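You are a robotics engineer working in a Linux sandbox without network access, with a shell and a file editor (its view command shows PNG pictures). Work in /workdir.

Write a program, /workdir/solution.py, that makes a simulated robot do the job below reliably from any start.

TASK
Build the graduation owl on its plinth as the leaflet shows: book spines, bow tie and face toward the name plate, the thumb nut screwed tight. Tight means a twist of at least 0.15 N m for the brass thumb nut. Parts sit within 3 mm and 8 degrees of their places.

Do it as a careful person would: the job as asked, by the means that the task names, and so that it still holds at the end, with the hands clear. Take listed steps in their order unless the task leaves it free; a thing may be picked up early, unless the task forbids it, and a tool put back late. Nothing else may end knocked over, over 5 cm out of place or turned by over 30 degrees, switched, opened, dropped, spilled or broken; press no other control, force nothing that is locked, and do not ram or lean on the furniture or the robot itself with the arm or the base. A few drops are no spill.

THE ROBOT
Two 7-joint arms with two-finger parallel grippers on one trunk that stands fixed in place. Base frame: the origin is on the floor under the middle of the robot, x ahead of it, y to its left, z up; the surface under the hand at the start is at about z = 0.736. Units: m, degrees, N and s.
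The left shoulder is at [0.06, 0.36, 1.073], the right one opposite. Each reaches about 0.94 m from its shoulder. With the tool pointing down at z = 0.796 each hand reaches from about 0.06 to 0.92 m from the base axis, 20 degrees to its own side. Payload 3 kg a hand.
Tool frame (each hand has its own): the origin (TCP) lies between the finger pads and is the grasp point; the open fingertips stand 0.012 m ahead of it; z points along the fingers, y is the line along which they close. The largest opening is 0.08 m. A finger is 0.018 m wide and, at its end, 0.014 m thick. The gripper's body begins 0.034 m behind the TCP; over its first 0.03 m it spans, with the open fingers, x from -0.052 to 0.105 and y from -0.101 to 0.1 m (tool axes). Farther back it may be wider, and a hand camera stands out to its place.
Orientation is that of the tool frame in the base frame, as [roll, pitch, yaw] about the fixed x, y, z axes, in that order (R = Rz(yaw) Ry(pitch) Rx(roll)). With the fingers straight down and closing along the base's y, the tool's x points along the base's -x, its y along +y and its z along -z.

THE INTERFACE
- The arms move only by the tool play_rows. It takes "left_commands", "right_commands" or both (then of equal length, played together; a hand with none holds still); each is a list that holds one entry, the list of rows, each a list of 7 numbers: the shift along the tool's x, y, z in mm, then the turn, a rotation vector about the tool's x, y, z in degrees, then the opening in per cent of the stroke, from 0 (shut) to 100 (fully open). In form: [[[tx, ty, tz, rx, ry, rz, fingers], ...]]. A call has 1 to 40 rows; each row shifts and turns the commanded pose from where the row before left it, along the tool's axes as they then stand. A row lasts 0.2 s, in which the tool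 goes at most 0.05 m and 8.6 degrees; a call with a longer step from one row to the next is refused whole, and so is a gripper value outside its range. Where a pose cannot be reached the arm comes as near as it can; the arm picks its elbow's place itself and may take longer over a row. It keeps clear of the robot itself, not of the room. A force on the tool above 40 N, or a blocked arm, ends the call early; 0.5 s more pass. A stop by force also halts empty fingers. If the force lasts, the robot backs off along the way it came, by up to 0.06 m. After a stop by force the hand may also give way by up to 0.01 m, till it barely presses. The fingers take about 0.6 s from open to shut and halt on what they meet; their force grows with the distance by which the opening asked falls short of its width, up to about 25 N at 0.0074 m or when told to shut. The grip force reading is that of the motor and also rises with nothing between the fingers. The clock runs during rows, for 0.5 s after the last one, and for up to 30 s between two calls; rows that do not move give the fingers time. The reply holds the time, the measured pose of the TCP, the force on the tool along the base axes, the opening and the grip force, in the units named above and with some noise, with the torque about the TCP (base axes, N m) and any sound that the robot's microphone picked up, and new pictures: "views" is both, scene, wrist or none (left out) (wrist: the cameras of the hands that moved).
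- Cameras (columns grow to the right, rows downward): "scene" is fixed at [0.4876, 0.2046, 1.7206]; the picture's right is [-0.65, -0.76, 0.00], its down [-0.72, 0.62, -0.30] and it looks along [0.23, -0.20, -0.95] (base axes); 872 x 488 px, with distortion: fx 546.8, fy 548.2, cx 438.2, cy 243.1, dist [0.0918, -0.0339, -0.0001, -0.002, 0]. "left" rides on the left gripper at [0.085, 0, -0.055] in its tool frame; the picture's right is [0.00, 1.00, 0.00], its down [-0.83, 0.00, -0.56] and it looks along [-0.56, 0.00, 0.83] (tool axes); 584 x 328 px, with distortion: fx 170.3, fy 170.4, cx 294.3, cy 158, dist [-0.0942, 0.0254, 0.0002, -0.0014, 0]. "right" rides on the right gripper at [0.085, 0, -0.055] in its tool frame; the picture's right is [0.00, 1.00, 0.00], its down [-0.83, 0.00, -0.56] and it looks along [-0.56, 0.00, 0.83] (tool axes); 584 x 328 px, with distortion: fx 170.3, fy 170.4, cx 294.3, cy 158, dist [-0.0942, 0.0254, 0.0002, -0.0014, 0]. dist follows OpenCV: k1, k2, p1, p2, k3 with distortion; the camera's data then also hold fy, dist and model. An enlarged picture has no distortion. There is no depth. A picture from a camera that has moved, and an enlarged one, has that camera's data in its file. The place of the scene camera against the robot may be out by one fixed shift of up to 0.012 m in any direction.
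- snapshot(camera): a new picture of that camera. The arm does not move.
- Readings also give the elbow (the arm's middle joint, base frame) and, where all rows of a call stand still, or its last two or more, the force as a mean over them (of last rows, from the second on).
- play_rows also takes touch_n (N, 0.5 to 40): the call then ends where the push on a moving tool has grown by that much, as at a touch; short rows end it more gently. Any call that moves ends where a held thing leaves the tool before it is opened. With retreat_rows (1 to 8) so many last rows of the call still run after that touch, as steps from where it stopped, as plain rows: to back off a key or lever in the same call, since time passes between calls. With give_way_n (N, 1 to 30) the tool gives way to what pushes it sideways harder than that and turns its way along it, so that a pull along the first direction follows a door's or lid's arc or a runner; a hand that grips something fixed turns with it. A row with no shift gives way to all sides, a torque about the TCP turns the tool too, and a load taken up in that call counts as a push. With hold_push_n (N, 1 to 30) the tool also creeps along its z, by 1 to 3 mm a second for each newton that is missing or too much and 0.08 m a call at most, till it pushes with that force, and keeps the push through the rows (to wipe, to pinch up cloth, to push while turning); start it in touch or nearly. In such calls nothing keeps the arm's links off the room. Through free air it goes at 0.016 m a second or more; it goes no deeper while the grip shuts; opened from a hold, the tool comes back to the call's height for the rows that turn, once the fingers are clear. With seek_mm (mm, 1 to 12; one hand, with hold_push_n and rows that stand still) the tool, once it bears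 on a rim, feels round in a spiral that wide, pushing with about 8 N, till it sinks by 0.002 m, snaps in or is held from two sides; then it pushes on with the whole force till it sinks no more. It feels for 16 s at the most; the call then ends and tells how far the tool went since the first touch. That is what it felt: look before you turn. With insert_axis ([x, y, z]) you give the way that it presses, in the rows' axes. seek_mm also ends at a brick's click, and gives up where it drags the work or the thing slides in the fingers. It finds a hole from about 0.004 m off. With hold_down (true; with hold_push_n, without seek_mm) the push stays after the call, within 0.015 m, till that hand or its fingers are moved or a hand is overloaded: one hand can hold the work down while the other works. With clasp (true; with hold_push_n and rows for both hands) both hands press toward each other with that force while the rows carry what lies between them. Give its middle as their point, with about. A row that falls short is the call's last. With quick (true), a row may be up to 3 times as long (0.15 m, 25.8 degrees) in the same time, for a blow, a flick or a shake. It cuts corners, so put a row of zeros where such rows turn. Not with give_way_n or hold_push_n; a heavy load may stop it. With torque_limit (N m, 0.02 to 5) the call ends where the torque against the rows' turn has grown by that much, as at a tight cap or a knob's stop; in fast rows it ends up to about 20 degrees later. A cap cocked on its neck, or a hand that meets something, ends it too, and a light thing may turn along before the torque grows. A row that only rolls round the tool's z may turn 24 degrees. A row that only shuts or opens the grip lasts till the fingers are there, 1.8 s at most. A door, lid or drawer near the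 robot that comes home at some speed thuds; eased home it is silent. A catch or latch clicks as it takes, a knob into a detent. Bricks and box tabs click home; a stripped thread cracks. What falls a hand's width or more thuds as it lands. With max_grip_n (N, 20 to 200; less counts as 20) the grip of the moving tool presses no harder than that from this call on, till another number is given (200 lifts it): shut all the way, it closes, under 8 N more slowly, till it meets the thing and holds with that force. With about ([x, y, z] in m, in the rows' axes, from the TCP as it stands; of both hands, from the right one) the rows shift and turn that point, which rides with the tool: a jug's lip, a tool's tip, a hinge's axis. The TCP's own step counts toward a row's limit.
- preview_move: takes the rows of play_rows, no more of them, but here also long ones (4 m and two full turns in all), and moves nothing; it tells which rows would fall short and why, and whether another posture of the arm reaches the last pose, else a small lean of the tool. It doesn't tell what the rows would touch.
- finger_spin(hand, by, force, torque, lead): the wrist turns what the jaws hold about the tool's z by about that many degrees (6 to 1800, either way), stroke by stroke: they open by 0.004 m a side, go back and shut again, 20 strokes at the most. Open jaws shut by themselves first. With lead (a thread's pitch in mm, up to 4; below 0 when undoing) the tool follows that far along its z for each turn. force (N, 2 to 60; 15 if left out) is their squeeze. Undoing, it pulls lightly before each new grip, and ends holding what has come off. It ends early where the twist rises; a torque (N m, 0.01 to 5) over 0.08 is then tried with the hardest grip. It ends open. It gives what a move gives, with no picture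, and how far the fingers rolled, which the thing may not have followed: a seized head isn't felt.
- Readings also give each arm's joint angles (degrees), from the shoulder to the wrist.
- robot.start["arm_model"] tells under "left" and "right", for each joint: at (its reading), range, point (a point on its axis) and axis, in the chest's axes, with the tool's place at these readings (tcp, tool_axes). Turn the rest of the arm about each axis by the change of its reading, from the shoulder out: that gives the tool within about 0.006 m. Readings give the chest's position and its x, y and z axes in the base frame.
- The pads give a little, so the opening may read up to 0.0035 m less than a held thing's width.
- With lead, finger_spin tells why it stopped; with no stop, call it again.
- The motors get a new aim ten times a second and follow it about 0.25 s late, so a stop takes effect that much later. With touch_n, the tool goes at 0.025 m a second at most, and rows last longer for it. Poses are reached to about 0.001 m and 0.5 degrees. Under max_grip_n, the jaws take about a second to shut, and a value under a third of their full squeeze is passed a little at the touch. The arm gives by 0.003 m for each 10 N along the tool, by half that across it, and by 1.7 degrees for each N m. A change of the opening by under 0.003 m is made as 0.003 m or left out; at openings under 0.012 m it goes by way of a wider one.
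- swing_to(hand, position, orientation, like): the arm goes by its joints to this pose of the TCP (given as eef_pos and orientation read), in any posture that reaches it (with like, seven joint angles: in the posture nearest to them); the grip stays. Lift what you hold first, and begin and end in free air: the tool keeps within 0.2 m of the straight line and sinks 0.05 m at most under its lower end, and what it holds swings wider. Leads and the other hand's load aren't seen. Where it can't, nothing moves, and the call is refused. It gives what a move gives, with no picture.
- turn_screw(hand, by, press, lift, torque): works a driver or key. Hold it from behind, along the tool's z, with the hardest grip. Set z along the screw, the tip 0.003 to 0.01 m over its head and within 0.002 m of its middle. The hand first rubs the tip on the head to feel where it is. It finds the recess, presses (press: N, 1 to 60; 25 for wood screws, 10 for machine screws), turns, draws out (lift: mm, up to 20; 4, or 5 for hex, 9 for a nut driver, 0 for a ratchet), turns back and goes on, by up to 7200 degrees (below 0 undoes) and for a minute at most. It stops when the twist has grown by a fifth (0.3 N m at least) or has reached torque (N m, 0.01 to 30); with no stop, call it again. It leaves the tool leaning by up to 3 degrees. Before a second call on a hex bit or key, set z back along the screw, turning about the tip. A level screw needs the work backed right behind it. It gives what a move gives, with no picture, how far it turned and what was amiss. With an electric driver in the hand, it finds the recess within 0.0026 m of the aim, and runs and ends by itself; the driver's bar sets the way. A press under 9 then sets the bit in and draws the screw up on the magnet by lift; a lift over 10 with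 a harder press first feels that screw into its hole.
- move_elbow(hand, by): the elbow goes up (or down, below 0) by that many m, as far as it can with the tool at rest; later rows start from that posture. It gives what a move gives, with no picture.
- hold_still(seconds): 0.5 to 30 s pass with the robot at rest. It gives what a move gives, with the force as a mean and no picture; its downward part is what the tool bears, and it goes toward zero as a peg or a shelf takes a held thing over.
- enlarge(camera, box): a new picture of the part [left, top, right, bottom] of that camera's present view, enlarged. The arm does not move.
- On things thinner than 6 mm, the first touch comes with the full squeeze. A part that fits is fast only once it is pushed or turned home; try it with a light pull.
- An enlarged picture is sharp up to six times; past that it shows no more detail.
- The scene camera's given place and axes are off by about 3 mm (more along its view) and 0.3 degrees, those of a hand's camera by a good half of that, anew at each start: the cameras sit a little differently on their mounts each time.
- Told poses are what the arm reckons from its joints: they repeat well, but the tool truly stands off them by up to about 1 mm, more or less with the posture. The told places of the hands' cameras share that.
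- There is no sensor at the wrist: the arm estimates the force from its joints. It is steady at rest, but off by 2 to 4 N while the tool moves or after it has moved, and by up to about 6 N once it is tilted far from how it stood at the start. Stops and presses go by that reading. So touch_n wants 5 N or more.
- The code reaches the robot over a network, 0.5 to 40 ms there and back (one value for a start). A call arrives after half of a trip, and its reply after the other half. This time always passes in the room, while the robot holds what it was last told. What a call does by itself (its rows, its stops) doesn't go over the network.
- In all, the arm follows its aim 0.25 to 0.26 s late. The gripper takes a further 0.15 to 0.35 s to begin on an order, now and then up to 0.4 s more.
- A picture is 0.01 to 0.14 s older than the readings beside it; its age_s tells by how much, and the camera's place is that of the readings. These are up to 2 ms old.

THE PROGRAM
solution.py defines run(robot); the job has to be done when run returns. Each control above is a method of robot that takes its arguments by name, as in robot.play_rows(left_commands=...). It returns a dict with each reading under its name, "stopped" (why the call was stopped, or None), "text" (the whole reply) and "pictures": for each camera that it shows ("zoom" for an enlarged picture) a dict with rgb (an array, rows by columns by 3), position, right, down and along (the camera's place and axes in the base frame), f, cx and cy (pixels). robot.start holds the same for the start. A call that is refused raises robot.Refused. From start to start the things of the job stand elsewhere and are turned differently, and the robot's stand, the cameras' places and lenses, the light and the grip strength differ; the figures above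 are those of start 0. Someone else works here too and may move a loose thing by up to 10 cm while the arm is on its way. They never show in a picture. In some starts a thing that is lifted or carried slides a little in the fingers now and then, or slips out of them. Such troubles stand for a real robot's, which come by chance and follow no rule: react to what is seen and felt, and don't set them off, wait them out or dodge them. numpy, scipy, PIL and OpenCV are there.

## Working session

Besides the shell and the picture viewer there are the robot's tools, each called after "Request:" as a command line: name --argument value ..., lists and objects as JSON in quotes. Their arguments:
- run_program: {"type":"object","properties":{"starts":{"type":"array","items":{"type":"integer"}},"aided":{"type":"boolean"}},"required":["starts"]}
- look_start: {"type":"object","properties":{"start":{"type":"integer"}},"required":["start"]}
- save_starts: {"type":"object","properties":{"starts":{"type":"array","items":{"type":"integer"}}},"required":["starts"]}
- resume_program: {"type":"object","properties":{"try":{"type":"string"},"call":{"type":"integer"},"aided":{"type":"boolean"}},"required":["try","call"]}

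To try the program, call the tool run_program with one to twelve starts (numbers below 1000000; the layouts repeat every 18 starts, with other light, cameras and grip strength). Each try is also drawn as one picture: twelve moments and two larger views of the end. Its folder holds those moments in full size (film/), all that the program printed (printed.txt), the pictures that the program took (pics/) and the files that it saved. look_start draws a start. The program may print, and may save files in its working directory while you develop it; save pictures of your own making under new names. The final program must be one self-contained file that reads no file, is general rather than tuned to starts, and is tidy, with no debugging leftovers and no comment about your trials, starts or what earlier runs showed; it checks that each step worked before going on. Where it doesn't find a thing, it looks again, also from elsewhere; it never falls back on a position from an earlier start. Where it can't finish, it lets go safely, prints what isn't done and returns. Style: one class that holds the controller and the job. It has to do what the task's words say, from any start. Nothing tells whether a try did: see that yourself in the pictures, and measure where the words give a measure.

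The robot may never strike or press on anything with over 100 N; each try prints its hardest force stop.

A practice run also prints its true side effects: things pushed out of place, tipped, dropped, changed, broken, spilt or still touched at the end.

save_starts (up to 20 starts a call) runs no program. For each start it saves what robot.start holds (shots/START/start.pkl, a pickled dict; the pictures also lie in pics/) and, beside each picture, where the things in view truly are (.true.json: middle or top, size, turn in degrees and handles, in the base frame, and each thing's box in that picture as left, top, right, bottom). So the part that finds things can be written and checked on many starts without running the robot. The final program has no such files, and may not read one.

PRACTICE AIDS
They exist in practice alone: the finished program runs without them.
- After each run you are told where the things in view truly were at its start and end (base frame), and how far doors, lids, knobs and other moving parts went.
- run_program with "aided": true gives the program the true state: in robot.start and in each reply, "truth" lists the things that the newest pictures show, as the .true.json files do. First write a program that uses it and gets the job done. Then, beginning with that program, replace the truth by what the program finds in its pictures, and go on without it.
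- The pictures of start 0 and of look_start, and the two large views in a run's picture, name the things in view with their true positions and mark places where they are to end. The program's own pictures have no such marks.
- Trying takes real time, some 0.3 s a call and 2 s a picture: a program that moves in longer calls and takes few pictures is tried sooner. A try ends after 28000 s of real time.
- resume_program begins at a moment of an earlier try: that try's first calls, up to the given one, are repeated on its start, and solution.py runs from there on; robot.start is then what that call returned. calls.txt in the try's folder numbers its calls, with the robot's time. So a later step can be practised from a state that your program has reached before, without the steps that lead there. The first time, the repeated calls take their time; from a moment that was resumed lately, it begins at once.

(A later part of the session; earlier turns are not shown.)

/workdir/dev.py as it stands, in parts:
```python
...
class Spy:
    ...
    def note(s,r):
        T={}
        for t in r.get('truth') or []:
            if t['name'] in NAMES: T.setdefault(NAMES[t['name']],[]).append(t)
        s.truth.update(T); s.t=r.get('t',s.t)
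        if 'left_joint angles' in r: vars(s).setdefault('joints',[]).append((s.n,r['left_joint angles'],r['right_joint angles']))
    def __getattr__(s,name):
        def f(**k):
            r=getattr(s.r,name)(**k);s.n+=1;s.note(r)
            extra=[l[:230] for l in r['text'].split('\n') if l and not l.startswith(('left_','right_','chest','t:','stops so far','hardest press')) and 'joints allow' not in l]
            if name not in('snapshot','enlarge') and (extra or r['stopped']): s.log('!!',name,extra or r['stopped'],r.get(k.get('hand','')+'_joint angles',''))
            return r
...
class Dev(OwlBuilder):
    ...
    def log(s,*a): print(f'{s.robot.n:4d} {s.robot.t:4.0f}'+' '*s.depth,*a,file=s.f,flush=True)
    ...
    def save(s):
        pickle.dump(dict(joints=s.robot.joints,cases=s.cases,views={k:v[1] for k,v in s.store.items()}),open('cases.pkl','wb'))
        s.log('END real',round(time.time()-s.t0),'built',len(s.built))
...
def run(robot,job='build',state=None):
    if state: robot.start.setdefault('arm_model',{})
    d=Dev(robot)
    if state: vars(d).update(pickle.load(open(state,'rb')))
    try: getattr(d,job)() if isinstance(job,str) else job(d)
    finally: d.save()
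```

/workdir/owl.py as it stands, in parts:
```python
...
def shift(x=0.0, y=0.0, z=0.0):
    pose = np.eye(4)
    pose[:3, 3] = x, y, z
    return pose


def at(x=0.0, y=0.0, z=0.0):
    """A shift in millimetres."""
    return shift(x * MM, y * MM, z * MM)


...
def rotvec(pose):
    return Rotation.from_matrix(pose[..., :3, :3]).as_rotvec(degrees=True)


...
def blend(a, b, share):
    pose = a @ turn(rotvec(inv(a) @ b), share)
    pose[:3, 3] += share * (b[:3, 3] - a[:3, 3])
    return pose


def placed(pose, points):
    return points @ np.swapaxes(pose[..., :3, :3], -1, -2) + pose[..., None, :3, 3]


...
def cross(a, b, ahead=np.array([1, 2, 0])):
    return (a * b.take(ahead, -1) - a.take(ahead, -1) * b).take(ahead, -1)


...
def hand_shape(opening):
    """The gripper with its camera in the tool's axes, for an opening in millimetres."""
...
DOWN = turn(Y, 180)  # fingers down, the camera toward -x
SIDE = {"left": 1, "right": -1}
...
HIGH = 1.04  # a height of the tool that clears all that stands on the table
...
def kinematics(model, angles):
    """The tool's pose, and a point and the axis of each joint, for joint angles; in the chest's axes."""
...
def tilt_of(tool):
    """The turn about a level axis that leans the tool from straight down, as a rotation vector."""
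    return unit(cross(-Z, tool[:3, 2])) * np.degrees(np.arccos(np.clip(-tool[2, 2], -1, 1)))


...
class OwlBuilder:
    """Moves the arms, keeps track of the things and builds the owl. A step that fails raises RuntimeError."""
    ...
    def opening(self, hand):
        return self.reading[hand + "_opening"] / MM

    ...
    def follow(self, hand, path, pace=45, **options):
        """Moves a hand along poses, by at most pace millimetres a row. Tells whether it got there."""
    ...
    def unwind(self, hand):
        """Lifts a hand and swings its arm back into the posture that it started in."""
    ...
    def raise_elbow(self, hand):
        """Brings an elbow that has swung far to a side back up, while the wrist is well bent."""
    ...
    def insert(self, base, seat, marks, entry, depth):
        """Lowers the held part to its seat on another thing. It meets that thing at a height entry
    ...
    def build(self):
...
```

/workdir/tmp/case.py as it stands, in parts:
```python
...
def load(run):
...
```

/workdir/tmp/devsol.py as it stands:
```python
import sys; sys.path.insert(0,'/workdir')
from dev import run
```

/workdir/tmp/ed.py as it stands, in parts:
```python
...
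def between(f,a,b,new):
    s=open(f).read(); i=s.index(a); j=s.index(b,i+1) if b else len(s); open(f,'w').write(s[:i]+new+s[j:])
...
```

```bash
cd /workdir/tmp && cat > e903.py <<'EOF'
from ed import *
between('e_plan.py','def rehearse(','def tilt_of(','''def posture(model, angles, goal, lever=0.3):
    """Takes the tool to a pose with the least motion of the joints, as the arm does; a miss in its turn
    counts as it would at the end of a lever. Gives the joint angles, the miss and the place of the elbow."""
    for _ in range(3):
        tool, points, axes = kinematics(model, angles)
        rates = np.r_[cross(axes, tool[:3, 3] - points).T, lever * axes.T]
        miss = np.r_[goal[:3, 3] - tool[:3, 3], lever * np.radians(rotvec(goal @ inv(tool)))]
        angles = angles + np.degrees(rates.T @ np.linalg.solve(rates @ rates.T + 2e-4 * np.eye(6), miss))
    return angles, norm(miss), points[3]


def rehearse(model, angles, way):
    """Follows tool poses from a posture. Gives, for each pose, the miss, how near (in degrees)
    each joint is to its end, and the place of the elbow."""
    angles, (low, high), steps = np.array(angles, float), np.transpose(model["range"]), []
    for goal in way:
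        angles, miss, elbow = posture(model, angles, goal)
        steps.append((miss, np.minimum(angles - low, high - angles), elbow))
    return [np.array(column) for column in zip(*steps)]


def way_home(model, angles, goal):
    """Postures by which an arm gets bit by bit to a pose of its tool, bent as it was at the start.
    The tool first rises to that height, if it has to, and then keeps it."""
    here, (low, high) = kinematics(model, angles)[0], np.transpose(model["range"])
    home, rise = posture(model, np.array(model["at"]), goal)[0], goal[2, 3] - here[2, 3]
    for share in np.linspace(0, 1, int(abs(home - angles).max() / 50) + 2)[int(rise < 0.03):]:
        step = angles + share * (home - angles)
        for _ in range(3):
            step = np.clip(posture(model, step, blend(shift(z=rise) @ here, goal, share), 0)[0], low + 5, high - 5)
        yield step


''')
between('f_job.py','    def unwind(','    def raise_elbow(','''    def unwind(self, hand):
        """Lifts a hand and swings its arm back into the posture that it started in."""
        arm, home = self.arms[hand], shift(0.64, 0.22 * SIDE[hand], HIGH + 0.03) @ DOWN
        self.follow(hand, [shift(z=(home - self.tool(hand))[2, 3]) @ self.tool(hand)])
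        for angles in way_home(arm.model, self.angles(hand), inv(self.chest) @ home):
            tool = self.chest @ kinematics(arm.model, angles)[0]
            with suppress(self.robot.Refused):
                self.reading = self.robot.swing_to(
                    hand=hand, position=tool[:3, 3].tolist(), like=angles.tolist(),
                    orientation=Rotation.from_matrix(tool[:3, :3]).as_euler("xyz", degrees=True).tolist())
            arm.aim = self.tool(hand)
            if arm.aim[2, 3] < HIGH - 0.04:
                return

''')
build()
EOF
python3 e903.py; cd /workdir; cat > tmp/q22.py <<'EOF'
import sys,pickle,glob; sys.path.insert(0,'/workdir')
from owl import *
np.set_printoptions(precision=0,suppress=True,linewidth=200)
M=pickle.load(open('shots/0/start.pkl','rb'))['arm_model']; chest=shift(z=1.073)
J=[('left',np.array(a)) for a in ([81.8,52,-91.1,103.2,-128.4,-32.8,1.5],[11.8,27.5,-6.1,92.8,-163.4,-33.1,-36.5],[38.5,34.7,-32.4,91.8,-164.9,-32.7,-6.1])]
for f in glob.glob('runs/062*/cases.pkl'):
    js=pickle.load(open(f,'rb'))['joints']
    for n,l,r in js[::9]:
        for h,a in(('left',l),('right',r)):
            if not any(h==g and abs(np.array(a)-b).max()<25 for g,b in J): J.append((h,np.array(a)))
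print(len(J)); out=[]
for k,(h,a) in enumerate(J):
    m=M[h]; home=inv(chest)@shift(.64,.22*SIDE[h],HIGH+.03)@DOWN; t=kinematics(m,a)[0]; lo,hi=np.transpose(m['range'])
    if k>2:
        for z in np.linspace(0,home[2,3]-t[2,3],8):
            b,miss,_=posture(m,a,shift(z=z)@t)
            if miss>.004 or (b<lo).any() or (b>hi).any(): break
            a=b
    W=[a,*way_home(m,a,home)]; S=[p+s*(q-p) for p,q in zip(W,W[1:]) for s in np.linspace(0,1,6)]
    K=[kinematics(m,s) for s in S]; T=np.array([chest@x[0] for x in K]); tilt=np.degrees(np.arccos(-T[:,2,2].clip(-1,1)))
    low=placed(T,hand_shape(80).corners)[...,2].min(1); y=np.array([x[1][3:,1].max() for x in K]); zj=np.array([x[1][3:,2].min()+1.073 for x in K])
    out.append((len(W)-1,T[0,2,3]*1e3,tilt[0],tilt.max()-tilt[0],tilt[-1],(low.min()-min(low[0],1.0))*1e3,(y.max()-max(y[0],.45))*1e3*(h=='left'),zj.min()*1e3))
    if k<3: print(np.array(W),np.array(out[-1]))
o=np.array(out); print('n z0 tilt0 tilt+ tiltEnd dip y+ jointz');print(o.min(0),np.median(o,0),o.max(0),sep='\n'); print(o[np.argsort(-o[:,3])[:6]]); print(o[np.argsort(o[:,5])[:3]])
EOF
python3 tmp/q22.py
```

```text
131
[[  82.   52.  -91.  103. -128.  -33.    2.]
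 [  70.    8.  -69.  126.  -91.  -10.    6.]
 [  44.    2.  -26.  123.  -42.   41.   10.]
 [  12.    8.    2.  108.   -0.   64.   14.]] [   3. 1070.   50.    1.    0.    1. -117. 1117.]
[[  12.   28.   -6.   93. -163.  -33.  -36.]
 [  11.   16.   -7.   98. -159.  -28.  -37.]
 [   8.   10.   -8.  112. -127.  -20.  -24.]
 [  12.   -0.   -2.  130.  -84.   15.  -11.]
 [  16.    3.    3.  120.  -39.   48.    1.]
 [  12.    8.    2.  108.   -0.   64.   14.]] [   5.  974.   28.   25.    0.    0.  -94. 1062.]
[[  38.   35.  -32.   92. -165.  -33.   -6.]
 [  40.   18.  -35.   97. -159.  -28.   -6.]
 [  29.   11.  -29.  111. -128.  -21.   -1.]
 [  26.   -0.  -16.  130.  -85.   15.    4.]
 [  23.    3.   -4.  120.  -40.   48.    9.]
 [  12.    8.    2.  108.   -0.   64.   14.]] [   5.  942.   27.   27.    0.    0. -103. 1031.]
n z0 tilt0 tilt+ tiltEnd dip y+ jointz
[   1.  942.    0.    0.    0.   -4. -119. 1031.]
[   2. 1070.   30.    0.    0.   46.  -90. 1155.]
[   5. 1070.   79.   27.    0.   58.   85. 1170.]
[[   5.  942.   27.   27.    0.    0. -103. 1031.]
 [   5.  974.   28.   25.    0.    0.  -94. 1062.]
 [   4. 1070.    0.   23.    0.   23.   85. 1142.]
 [   3. 1070.    0.   23.    0.   -4.   -0. 1106.]
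 [   2. 1070.    0.   12.    0.   46.   -0. 1168.]
 [   4. 1070.    0.    5.    0.   54. -119. 1169.]]
[[   3. 1070.    0.   23.    0.   -4.   -0. 1106.]
 [   5.  974.   28.   25.    0.    0.  -94. 1062.]
 [   5.  942.   27.   27.    0.    0. -103. 1031.]]
```

Request:
resume_program --try "066_start5035" --call 71 --aided true

```text
start 5035: the program ran to its end; ended at 143 s after 67 calls; force stops 0; side effects: ow book red is still touched; picture: runs/070_start5035/film.png
truly, at the start (base frame, m): owl plinth middle [0.751, 0.084, 0.828], turned -13.0 degrees; red wooden book middle [0.689, 0.24, 0.738], turned -160.0 degrees; green wooden book middle [0.901, 0.39, 0.738], turned 120.0 degrees; blue wooden book middle [0.622, 0.387, 0.738], turned 32.0 degrees; owl body middle [0.723, 0.338, 0.756], turned 166.0 degrees; owl wing middle [0.861, -0.146, 0.753], turned -51.0 degrees; owl wing middle [0.804, -0.069, 0.753], turned -129.0 degrees; bow tie collar middle [0.623, 0.105, 0.736], turned -75.0 degrees; owl head middle [0.816, 0.202, 0.75], turned 154.0 degrees; mortarboard middle [0.726, -0.147, 0.738], turned 30.0 degrees; gold tassel middle [0.753, -0.033, 0.766], turned -93.0 degrees; brass thumb nut middle [0.854, 0.067, 0.738], turned 101.0 degrees; crayon box middle [0.602, -0.254, 0.743], turned -94.0 degrees; raisin box middle [0.601, -0.349, 0.743], turned -91.0 degrees; sticker box middle [0.599, -0.444, 0.743], turned -88.0 degrees; wing stand middle [0.718, -0.03, 0.759], turned -93.0 degrees
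truly, at the end (base frame, m): owl plinth middle [0.731, 0.082, 0.828], turned 75.0 degrees; red wooden book middle [0.662, 0.216, 1.048], turned -143.0 degrees; green wooden book middle [0.901, 0.39, 0.738], turned 120.0 degrees; blue wooden book middle [0.622, 0.387, 0.738], turned 32.0 degrees; owl body middle [0.723, 0.338, 0.756], turned 166.0 degrees; owl wing middle [0.861, -0.146, 0.753], turned -51.0 degrees; owl wing middle [0.804, -0.069, 0.753], turned -129.0 degrees; bow tie collar middle [0.623, 0.105, 0.736], turned -75.0 degrees; owl head middle [0.816, 0.202, 0.75], turned 154.0 degrees; mortarboard middle [0.726, -0.147, 0.738], turned 30.0 degrees; gold tassel middle [0.753, -0.033, 0.766], turned -93.0 degrees; brass thumb nut middle [0.854, 0.067, 0.738], turned 101.0 degrees; raisin box middle [0.601, -0.349, 0.743], turned -91.0 degrees; sticker box middle [0.599, -0.444, 0.743], turned -88.0 degrees; crayon box middle [0.602, -0.254, 0.743], turned -94.0 degrees; wing stand middle [0.718, -0.03, 0.759], turned -93.0 degrees
Trouble: the left hand has no free way.
Trouble: the left hand has no free way.
Trouble: the left hand has no free way.
Trouble: the left hand has no free way.
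Trouble: the left hand has no free way.
Trouble: the left hand did not get there (out of reach).
Trouble: the left hand has no free way.
Trouble: the left hand did not get there (out of reach).
Trouble: the left hand has no free way.
Trouble: the left hand has no free way.
Trouble: the left hand has no free way.
Trouble: the left hand has no free way.
```

```bash
cd /workdir; R=$(ls -d runs/*5035 | tail -1); cut -c1-170 $R/log.txt | sed -n '14,32p'; cat > tmp/q23.py <<'EOF'
import json,glob,numpy as np,collections
L=collections.defaultdict(list)
for d in glob.glob('shots/*'):
    st=int(d[6:]); T={}
    for f in glob.glob(d+'/pics/*.true.json'):
        j=json.load(open(f))
        for t in (j if isinstance(j,list) else j['things']):
            if any(k in t['name'] for k in('book','body','owl wing','collar','head','mortar','nut','plinth','tassel')): T[t['name'],tuple(t['centre'])]=1
    far=sorted(((min(np.linalg.norm(np.array(c)-(.06,s,1.073)) for s in(.36,-.36)),n.split()[-1],c) for n,c in T),reverse=True)
    L[st%18].append((round(far[0][0],3),st,far[0][1],far[0][2][:2],round(far[1][0],3),far[1][1]))
for k in sorted(L): v=sorted(L[k],reverse=True); print(k,len(v),[float(x[0]) for x in v][:24],v[0][2])
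for x in sorted(L[16],reverse=True): print(*x)
EOF
python3 tmp/q23.py
```

```text
  11  110  MOUNT (730.0,82.0,744.3 y75.0 t0.0)
  11  110   way 36.1 43 (686.3,142.2,964.3 y-105.3 t130.3)
  11  110   UNWIND left
  12  113    J left (660.2,229.6,1069.8 y20.1 t130.3) [  81.3   51.7  -90.6  102.5 -129.5  -33.     2.3] 
  12  113   way 34.0 43 (686.3,142.2,964.3 y-105.3 t130.3)
  12  113   RAISED RuntimeError('the left hand has no free way') ['mount:2026', 'insert:1861', 'sight:1658', 'travel:1323']
  12  113 RECOVER
  12  113  SET_ASIDE
  12  113   way 152.6 53 (678.4,234.7,787.1 y-150.0 t138.0)
  12  113   UNWIND left
  13  114    J left (660.2,229.6,1069.9 y20.1 t130.3) [  81.3   51.7  -90.6  102.5 -129.5  -33.     2.3] 
  13  114   way inf 53 (678.4,234.7,787.1 y-150.0 t138.0)
  13  114   RAISED RuntimeError('the left hand has no free way') ['set_aside:2055', 'travel:1323']
  13  114 RECOVER
  13  114  SET_ASIDE
  13  114   way 40.0 45 (666.8,244.4,794.3 y-120.0 t144.0)
  13  114   UNWIND left
  14  116    J left (660.2,229.6,1069.9 y20.1 t130.3) [  81.3   51.7  -90.6  102.5 -129.5  -33.     2.3] 
  14  116   way 40.0 45 (666.8,244.4,794.3 y-120.0 t144.0)
0 8 [0.906, 0.904, 0.904, 0.902, 0.902, 0.901, 0.883, 0.881] mortarboard
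1 8 [0.895, 0.895, 0.894, 0.894, 0.891, 0.89, 0.89, 0.889] wing
2 7 [0.895, 0.895, 0.894, 0.893, 0.892, 0.892, 0.889] book
3 7 [0.835, 0.833, 0.832, 0.831, 0.829, 0.829, 0.828] mortarboard
4 8 [0.918, 0.917, 0.916, 0.916, 0.915, 0.915, 0.915, 0.913] collar
5 8 [0.925, 0.925, 0.923, 0.923, 0.923, 0.922, 0.922, 0.921] head
6 8 [0.95, 0.949, 0.948, 0.904, 0.902, 0.901, 0.901, 0.898] book
7 8 [0.831, 0.83, 0.829, 0.829, 0.828, 0.827, 0.826, 0.825] mortarboard
8 8 [0.93, 0.929, 0.926, 0.925, 0.925, 0.925, 0.924, 0.923] nut
9 8 [0.845, 0.843, 0.843, 0.841, 0.84, 0.84, 0.839, 0.839] mortarboard
10 9 [0.914, 0.914, 0.913, 0.913, 0.912, 0.911, 0.911, 0.91, 0.908] collar
11 9 [0.916, 0.915, 0.915, 0.915, 0.914, 0.914, 0.911, 0.91, 0.91] book
12 9 [0.927, 0.927, 0.926, 0.926, 0.925, 0.925, 0.924, 0.924, 0.923] collar
13 9 [0.909, 0.909, 0.908, 0.907, 0.907, 0.907, 0.907, 0.907, 0.904] nut
14 8 [0.919, 0.918, 0.917, 0.917, 0.917, 0.916, 0.915, 0.914] book
15 8 [0.934, 0.933, 0.931, 0.93, 0.93, 0.93, 0.928, 0.928] head
16 22 [1.003, 1.003, 1.002, 1.001, 1.001, 0.952, 0.952, 0.948, 0.948, 0.947, 0.947, 0.946, 0.946, 0.94, 0.94, 0.939, 0.938, 0.937, 0.937, 0.936, 0.935, 0.935] wing
17 8 [0.904, 0.901, 0.901, 0.9, 0.9, 0.899, 0.899, 0.898] wing
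1.003 3310 wing (0.945, -0.009) 0.957 body
1.003 3076 wing (0.945, -0.009) 0.957 body
1.002 3220 wing (0.945, -0.009) 0.956 body
1.001 3094 wing (0.945, -0.009) 0.956 body
1.001 3004 wing (0.945, -0.009) 0.955 body
0.952 3148 wing (0.901, 0.047) 0.914 body
0.952 3040 wing (0.901, 0.047) 0.913 body
0.948 3346 wing (0.901, 0.047) 0.909 body
0.948 3022 wing (0.901, 0.047) 0.909 body
0.947 3292 wing (0.901, 0.047) 0.908 body
0.947 3184 wing (0.901, 0.047) 0.908 body
0.946 3238 wing (0.901, 0.047) 0.907 body
0.946 34 wing (0.901, 0.047) 0.907 body
0.94 3130 wing (0.89, -0.053) 0.911 body
0.94 3112 wing (0.89, -0.053) 0.91 body
0.939 3202 wing (0.89, -0.053) 0.909 body
0.938 3274 wing (0.89, -0.053) 0.908 body
0.937 3166 wing (0.89, -0.052) 0.907 body
0.937 3058 wing (0.89, -0.053) 0.907 body
0.936 16 wing (0.89, -0.052) 0.906 body
0.935 3328 wing (0.89, -0.053) 0.906 body
0.935 3256 wing (0.89, -0.052) 0.905 body
```

```bash
cd /workdir; python3 - <<'EOF'
s=open('dev.py').read()
s=s.replace("""            r=getattr(s.r,name)(**k);s.n+=1;s.note(r)""","""            s.n+=1
            try: r=getattr(s.r,name)(**k)
            except s.Refused as e: s.log('REFUSED',name,str(e)[:300]);raise
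            s.note(r)""")
open('dev.py','w').write(s)
EOF
cp solution.py tmp/sol_arm.py; sed -n 1,30p runs/070_start5035/calls.txt | tr '\n' ';'; grep -c . runs/070_start5035/calls.txt; grep -h "Refused" runs/06*/log.txt | cut -c1-330
cat > solution.py <<'EOF'
import sys; sys.path.insert(0,'/workdir')
import dev
from dev import *
def arm(d):
    h='left'; m=d.arms[h].model; d.arms[h].jaws=52; d.arms[h].aim=d.tool(h)
    def sw(a,like=True):
        t=d.chest@kinematics(m,a)[0]
        try:
            d.reading=d.robot.swing_to(hand=h,position=t[:3,3].tolist(),orientation=Rotation.from_matrix(t[:3,:3]).as_euler('xyz',degrees=True).tolist(),**(dict(like=a.tolist()) if like else {})); print('ok',a,d.angles(h)); d.arms[h].aim=d.tool(h); return True
        except d.robot.Refused as e: print('no',a,str(e)[:250])
    home=inv(d.chest)@shift(.64,.22,1.07)@DOWN
    print(d.angles(h),d.reading['left_elbow']); a=d.angles(h); W=list(way_home(m,a,home))
    sw(W[0]) or sw(a+.3*(W[0]-a)) or sw(a+.1*(W[0]-a)) or sw(W[-1],False)
    if abs(d.angles(h)-a).max()<2:
        d.follow(h,[at(z=-40)@d.tool(h)]); print(d.angles(h)); sw(W[0])
        d.reading=d.robot.move_elbow(hand=h,by=.25); print(d.angles(h)); sw(W[0])
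def run(robot): dev.run(robot,arm,'/workdir/runs/067_start5035/state55.pkl')
EOF
```

```text
1 3.0 s play_rows;2 5.3 s play_rows;3 6.8 s play_rows;4 6.8 s snapshot;5 6.9 s enlarge;6 8.9 s play_rows;7 9.0 s enlarge;8 9.0 s enlarge;9 9.0 s enlarge;10 9.1 s enlarge;11 9.1 s enlarge;12 9.1 s enlarge;13 9.1 s snapshot;14 12.1 s play_rows;15 12.1 s enlarge;16 12.1 s enlarge;17 12.2 s enlarge;18 12.2 s enlarge;19 12.2 s enlarge;20 12.2 s enlarge;21 12.2 s snapshot;22 16.0 s play_rows;23 18.8 s play_rows;24 20.5 s play_rows;25 20.5 s snapshot;26 20.6 s enlarge;27 22.4 s play_rows;28 22.4 s enlarge;29 22.4 s enlarge;30 22.4 s enlarge;102
 297  473    RAISED Refused('it found no way there; nothing moved') ['unwind:1322']
 207  292    RAISED Refused('it found no way there; nothing moved') ['unwind:1322']
```

Request:
resume_program --try "066_start5035" --call 83

```text
start 5035: the program ran to its end; ended at 114 s after 2 calls; force stops 0; side effects: ow book red is still touched; picture: runs/071_start5035/film.png
truly, at the start (base frame, m): owl plinth middle [0.751, 0.084, 0.828], turned -13.0 degrees; red wooden book middle [0.689, 0.24, 0.738], turned -160.0 degrees; green wooden book middle [0.901, 0.39, 0.738], turned 120.0 degrees; blue wooden book middle [0.622, 0.387, 0.738], turned 32.0 degrees; owl body middle [0.723, 0.338, 0.756], turned 166.0 degrees; owl wing middle [0.861, -0.146, 0.753], turned -51.0 degrees; owl wing middle [0.804, -0.069, 0.753], turned -129.0 degrees; bow tie collar middle [0.623, 0.105, 0.736], turned -75.0 degrees; owl head middle [0.816, 0.202, 0.75], turned 154.0 degrees; mortarboard middle [0.726, -0.147, 0.738], turned 30.0 degrees; gold tassel middle [0.753, -0.033, 0.766], turned -93.0 degrees; brass thumb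 nut middle [0.854, 0.067, 0.738], turned 101.0 degrees; crayon box middle [0.602, -0.254, 0.743], turned -94.0 degrees; raisin box middle [0.601, -0.349, 0.743], turned -91.0 degrees; sticker box middle [0.599, -0.444, 0.743], turned -88.0 degrees; wing stand middle [0.718, -0.03, 0.759], turned -93.0 degrees
truly, at the end (base frame, m): owl plinth middle [0.731, 0.082, 0.828], turned 75.0 degrees; red wooden book middle [0.692, 0.246, 1.034], turned -152.0 degrees; green wooden book middle [0.901, 0.39, 0.738], turned 120.0 degrees; blue wooden book middle [0.622, 0.387, 0.738], turned 32.0 degrees; owl body middle [0.723, 0.338, 0.756], turned 166.0 degrees; owl wing middle [0.861, -0.146, 0.753], turned -51.0 degrees; owl wing middle [0.804, -0.069, 0.753], turned -129.0 degrees; bow tie collar middle [0.623, 0.105, 0.736], turned -75.0 degrees; owl head middle [0.816, 0.202, 0.75], turned 154.0 degrees; mortarboard middle [0.726, -0.147, 0.738], turned 30.0 degrees; gold tassel middle [0.753, -0.033, 0.766], turned -93.0 degrees; brass thumb nut middle [0.854, 0.067, 0.738], turned 101.0 degrees; raisin box middle [0.601, -0.349, 0.743], turned -91.0 degrees; sticker box middle [0.599, -0.444, 0.743], turned -88.0 degrees; crayon box middle [0.602, -0.254, 0.743], turned -94.0 degrees; wing stand middle [0.718, -0.03, 0.759], turned -93.0 degrees
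[  81.6   51.7  -90.8  103.  -129.3  -32.8    2. ] [0.1779, 0.1271, 1.2701]
no [ 67.    7.8 -66.2 125.7 -92.2  -9.7   6.2] it found no way there; nothing moved
ok [  77.2   38.5  -83.4  109.8 -118.2  -25.9    3.2] [  77.3   39.   -83.7  109.8 -117.8  -26.1    3.1]
```

```bash
cd /workdir; sed -i 's|int(abs(home - angles).max() / 50) + 2|int(abs(home - angles).max() / 15) + 2|' src/e_plan.py; sh build.sh; python3 - <<'EOF'
s=open('solution.py').read()
i=s.index("    sw(W[0]) or"); j=s.index("def run")
open('solution.py','w').write(s[:i]+"    for w in W: sw(w); print(fmt(d.tool(h)),d.reading['t'])\n"+s[j:])
EOF
```

```text
(no output)
```

Request:
resume_program --try "066_start5035" --call 83

```text
start 5035: the program ran to its end; ended at 124 s after 9 calls; force stops 0; side effects: ow book red is still touched; picture: runs/072_start5035/film.png
truly, at the start (base frame, m): owl plinth middle [0.751, 0.084, 0.828], turned -13.0 degrees; red wooden book middle [0.689, 0.24, 0.738], turned -160.0 degrees; green wooden book middle [0.901, 0.39, 0.738], turned 120.0 degrees; blue wooden book middle [0.622, 0.387, 0.738], turned 32.0 degrees; owl body middle [0.723, 0.338, 0.756], turned 166.0 degrees; owl wing middle [0.861, -0.146, 0.753], turned -51.0 degrees; owl wing middle [0.804, -0.069, 0.753], turned -129.0 degrees; bow tie collar middle [0.623, 0.105, 0.736], turned -75.0 degrees; owl head middle [0.816, 0.202, 0.75], turned 154.0 degrees; mortarboard middle [0.726, -0.147, 0.738], turned 30.0 degrees; gold tassel middle [0.753, -0.033, 0.766], turned -93.0 degrees; brass thumb nut middle [0.854, 0.067, 0.738], turned 101.0 degrees; crayon box middle [0.602, -0.254, 0.743], turned -94.0 degrees; raisin box middle [0.601, -0.349, 0.743], turned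 -91.0 degrees; sticker box middle [0.599, -0.444, 0.743], turned -88.0 degrees; wing stand middle [0.718, -0.03, 0.759], turned -93.0 degrees
truly, at the end (base frame, m): owl plinth middle [0.731, 0.082, 0.828], turned 75.0 degrees; red wooden book middle [0.629, 0.22, 1.041], turned -1.0 degrees; green wooden book middle [0.901, 0.39, 0.738], turned 120.0 degrees; blue wooden book middle [0.622, 0.387, 0.738], turned 32.0 degrees; owl body middle [0.723, 0.338, 0.756], turned 166.0 degrees; owl wing middle [0.861, -0.146, 0.753], turned -51.0 degrees; owl wing middle [0.804, -0.069, 0.753], turned -129.0 degrees; bow tie collar middle [0.623, 0.105, 0.736], turned -75.0 degrees; owl head middle [0.816, 0.202, 0.75], turned 154.0 degrees; mortarboard middle [0.726, -0.147, 0.738], turned 30.0 degrees; gold tassel middle [0.753, -0.033, 0.766], turned -93.0 degrees; brass thumb nut middle [0.854, 0.067, 0.738], turned 101.0 degrees; raisin box middle [0.601, -0.349, 0.743], turned -91.0 degrees; sticker box middle [0.599, -0.444, 0.743], turned -88.0 degrees; crayon box middle [0.602, -0.254, 0.743], turned -94.0 degrees; wing stand middle [0.718, -0.03, 0.759], turned -93.0 degrees
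[  81.6   51.7  -90.8  103.  -129.3  -32.8    2. ] [0.1779, 0.1271, 1.2701]
ok [  80.3   37.4  -87.   109.7 -119.1  -28.     3.4] [  80.1   37.7  -87.   109.5 -118.9  -28.5    3.5]
(658.1,230.5,1070.1 y48.6 t133.1) 113.7
ok [  74.5   21.7  -78.6  117.1 -106.5  -23.     4.8] [  74.8   22.   -79.2  117.4 -105.3  -23.4    3.5]
(654.9,228.9,1070.1 y66.7 t132.3) 114.9
ok [ 67.    7.8 -66.2 125.7 -92.2  -9.7   6.2] [ 63.7   6.7 -62.4 125.9 -92.   -8.5   5.2]
(652.5,227.0,1070.1 y84.0 t129.7) 116.1
ok [ 58.6   0.2 -50.9 130.4 -75.7   9.    7.5] [ 66.4   0.3 -58.6 130.3 -76.2   9.2   8. ]
(650.8,226.1,1070.6 y103.6 t132.0) 117.2
ok [ 49.4  -0.4 -35.3 128.8 -58.8  26.9   8.9] [ 68.7  -0.5 -54.5 128.7 -58.8  27.    9. ]
(648.8,224.5,1069.6 y122.7 t137.7) 118.8
ok [ 39.    1.8 -21.5 123.5 -43.   40.5  10.3] [ 43.5   1.7 -26.1 123.6 -43.   40.1  10.2]
(646.5,223.8,1070.3 y139.6 t145.0) 120.4
ok [ 28.1   4.2 -10.1 117.4 -28.4  50.4  11.7] [ 28.5   4.2 -10.5 117.5 -28.7  50.4  12. ]
(644.2,222.5,1069.8 y155.1 t154.8) 121.5
ok [ 17.    6.4  -0.5 112.1 -14.7  57.8  13.1] [ 18.5   6.5  -1.9 112.  -14.7  57.9  13.1]
(642.0,221.1,1069.8 y168.5 t166.6) 122.6
ok [  6.    8.5   8.  108.   -1.3  63.6  14.5] [  6.9   8.5   7.1 107.8  -1.3  63.7  14.2]
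(640.2,220.0,1070.3 y179.7 t179.9) 123.6
```

```bash
cd /workdir; python3 - <<'EOF'
s=open('dev.py').read()
s=s.replace("""            s.n+=1
""","""            s.n+=1
            if s.n>1400: raise KeyboardInterrupt('too many calls')
""")
s=s.replace("KEEP=(","""_nip=Dev.nip_up
def nip(s,hand,depth):
    s.ops=[];s.nips=getattr(s,'nips',0)+1
    if s.nips>20: raise KeyboardInterrupt('too many strokes')
    r=_nip(s,hand,depth);s.log('openings',s.ops[-8:-2]);return r
def play(s,hand,*a,**k):
    OwlBuilder.play(s,hand,*a,**k);vars(s).setdefault('ops',[]).append(round(s.opening(hand),1))
Dev.nip_up=nip;Dev.play=play
KEEP=(""")
s=s.replace("    finally: d.save()","    except KeyboardInterrupt as e: print('CUT',e)\n    finally: d.save()")
open('dev.py','w').write(s)
EOF
cp tmp/devsol.py solution.py; cat tmp/cfg.txt; export OMP_NUM_THREADS=1; python3 tmp/sim.py plain 0 4
```

```text
dict(p=0)
4 29s red4 gre13_ gre2 blu5 bod3 win3 sec16h sec3 pli1_(590.0,55.0,737.6 y-165.0 t0.0) col9 hea1 mor2 tas2 nut20_ nut0
```

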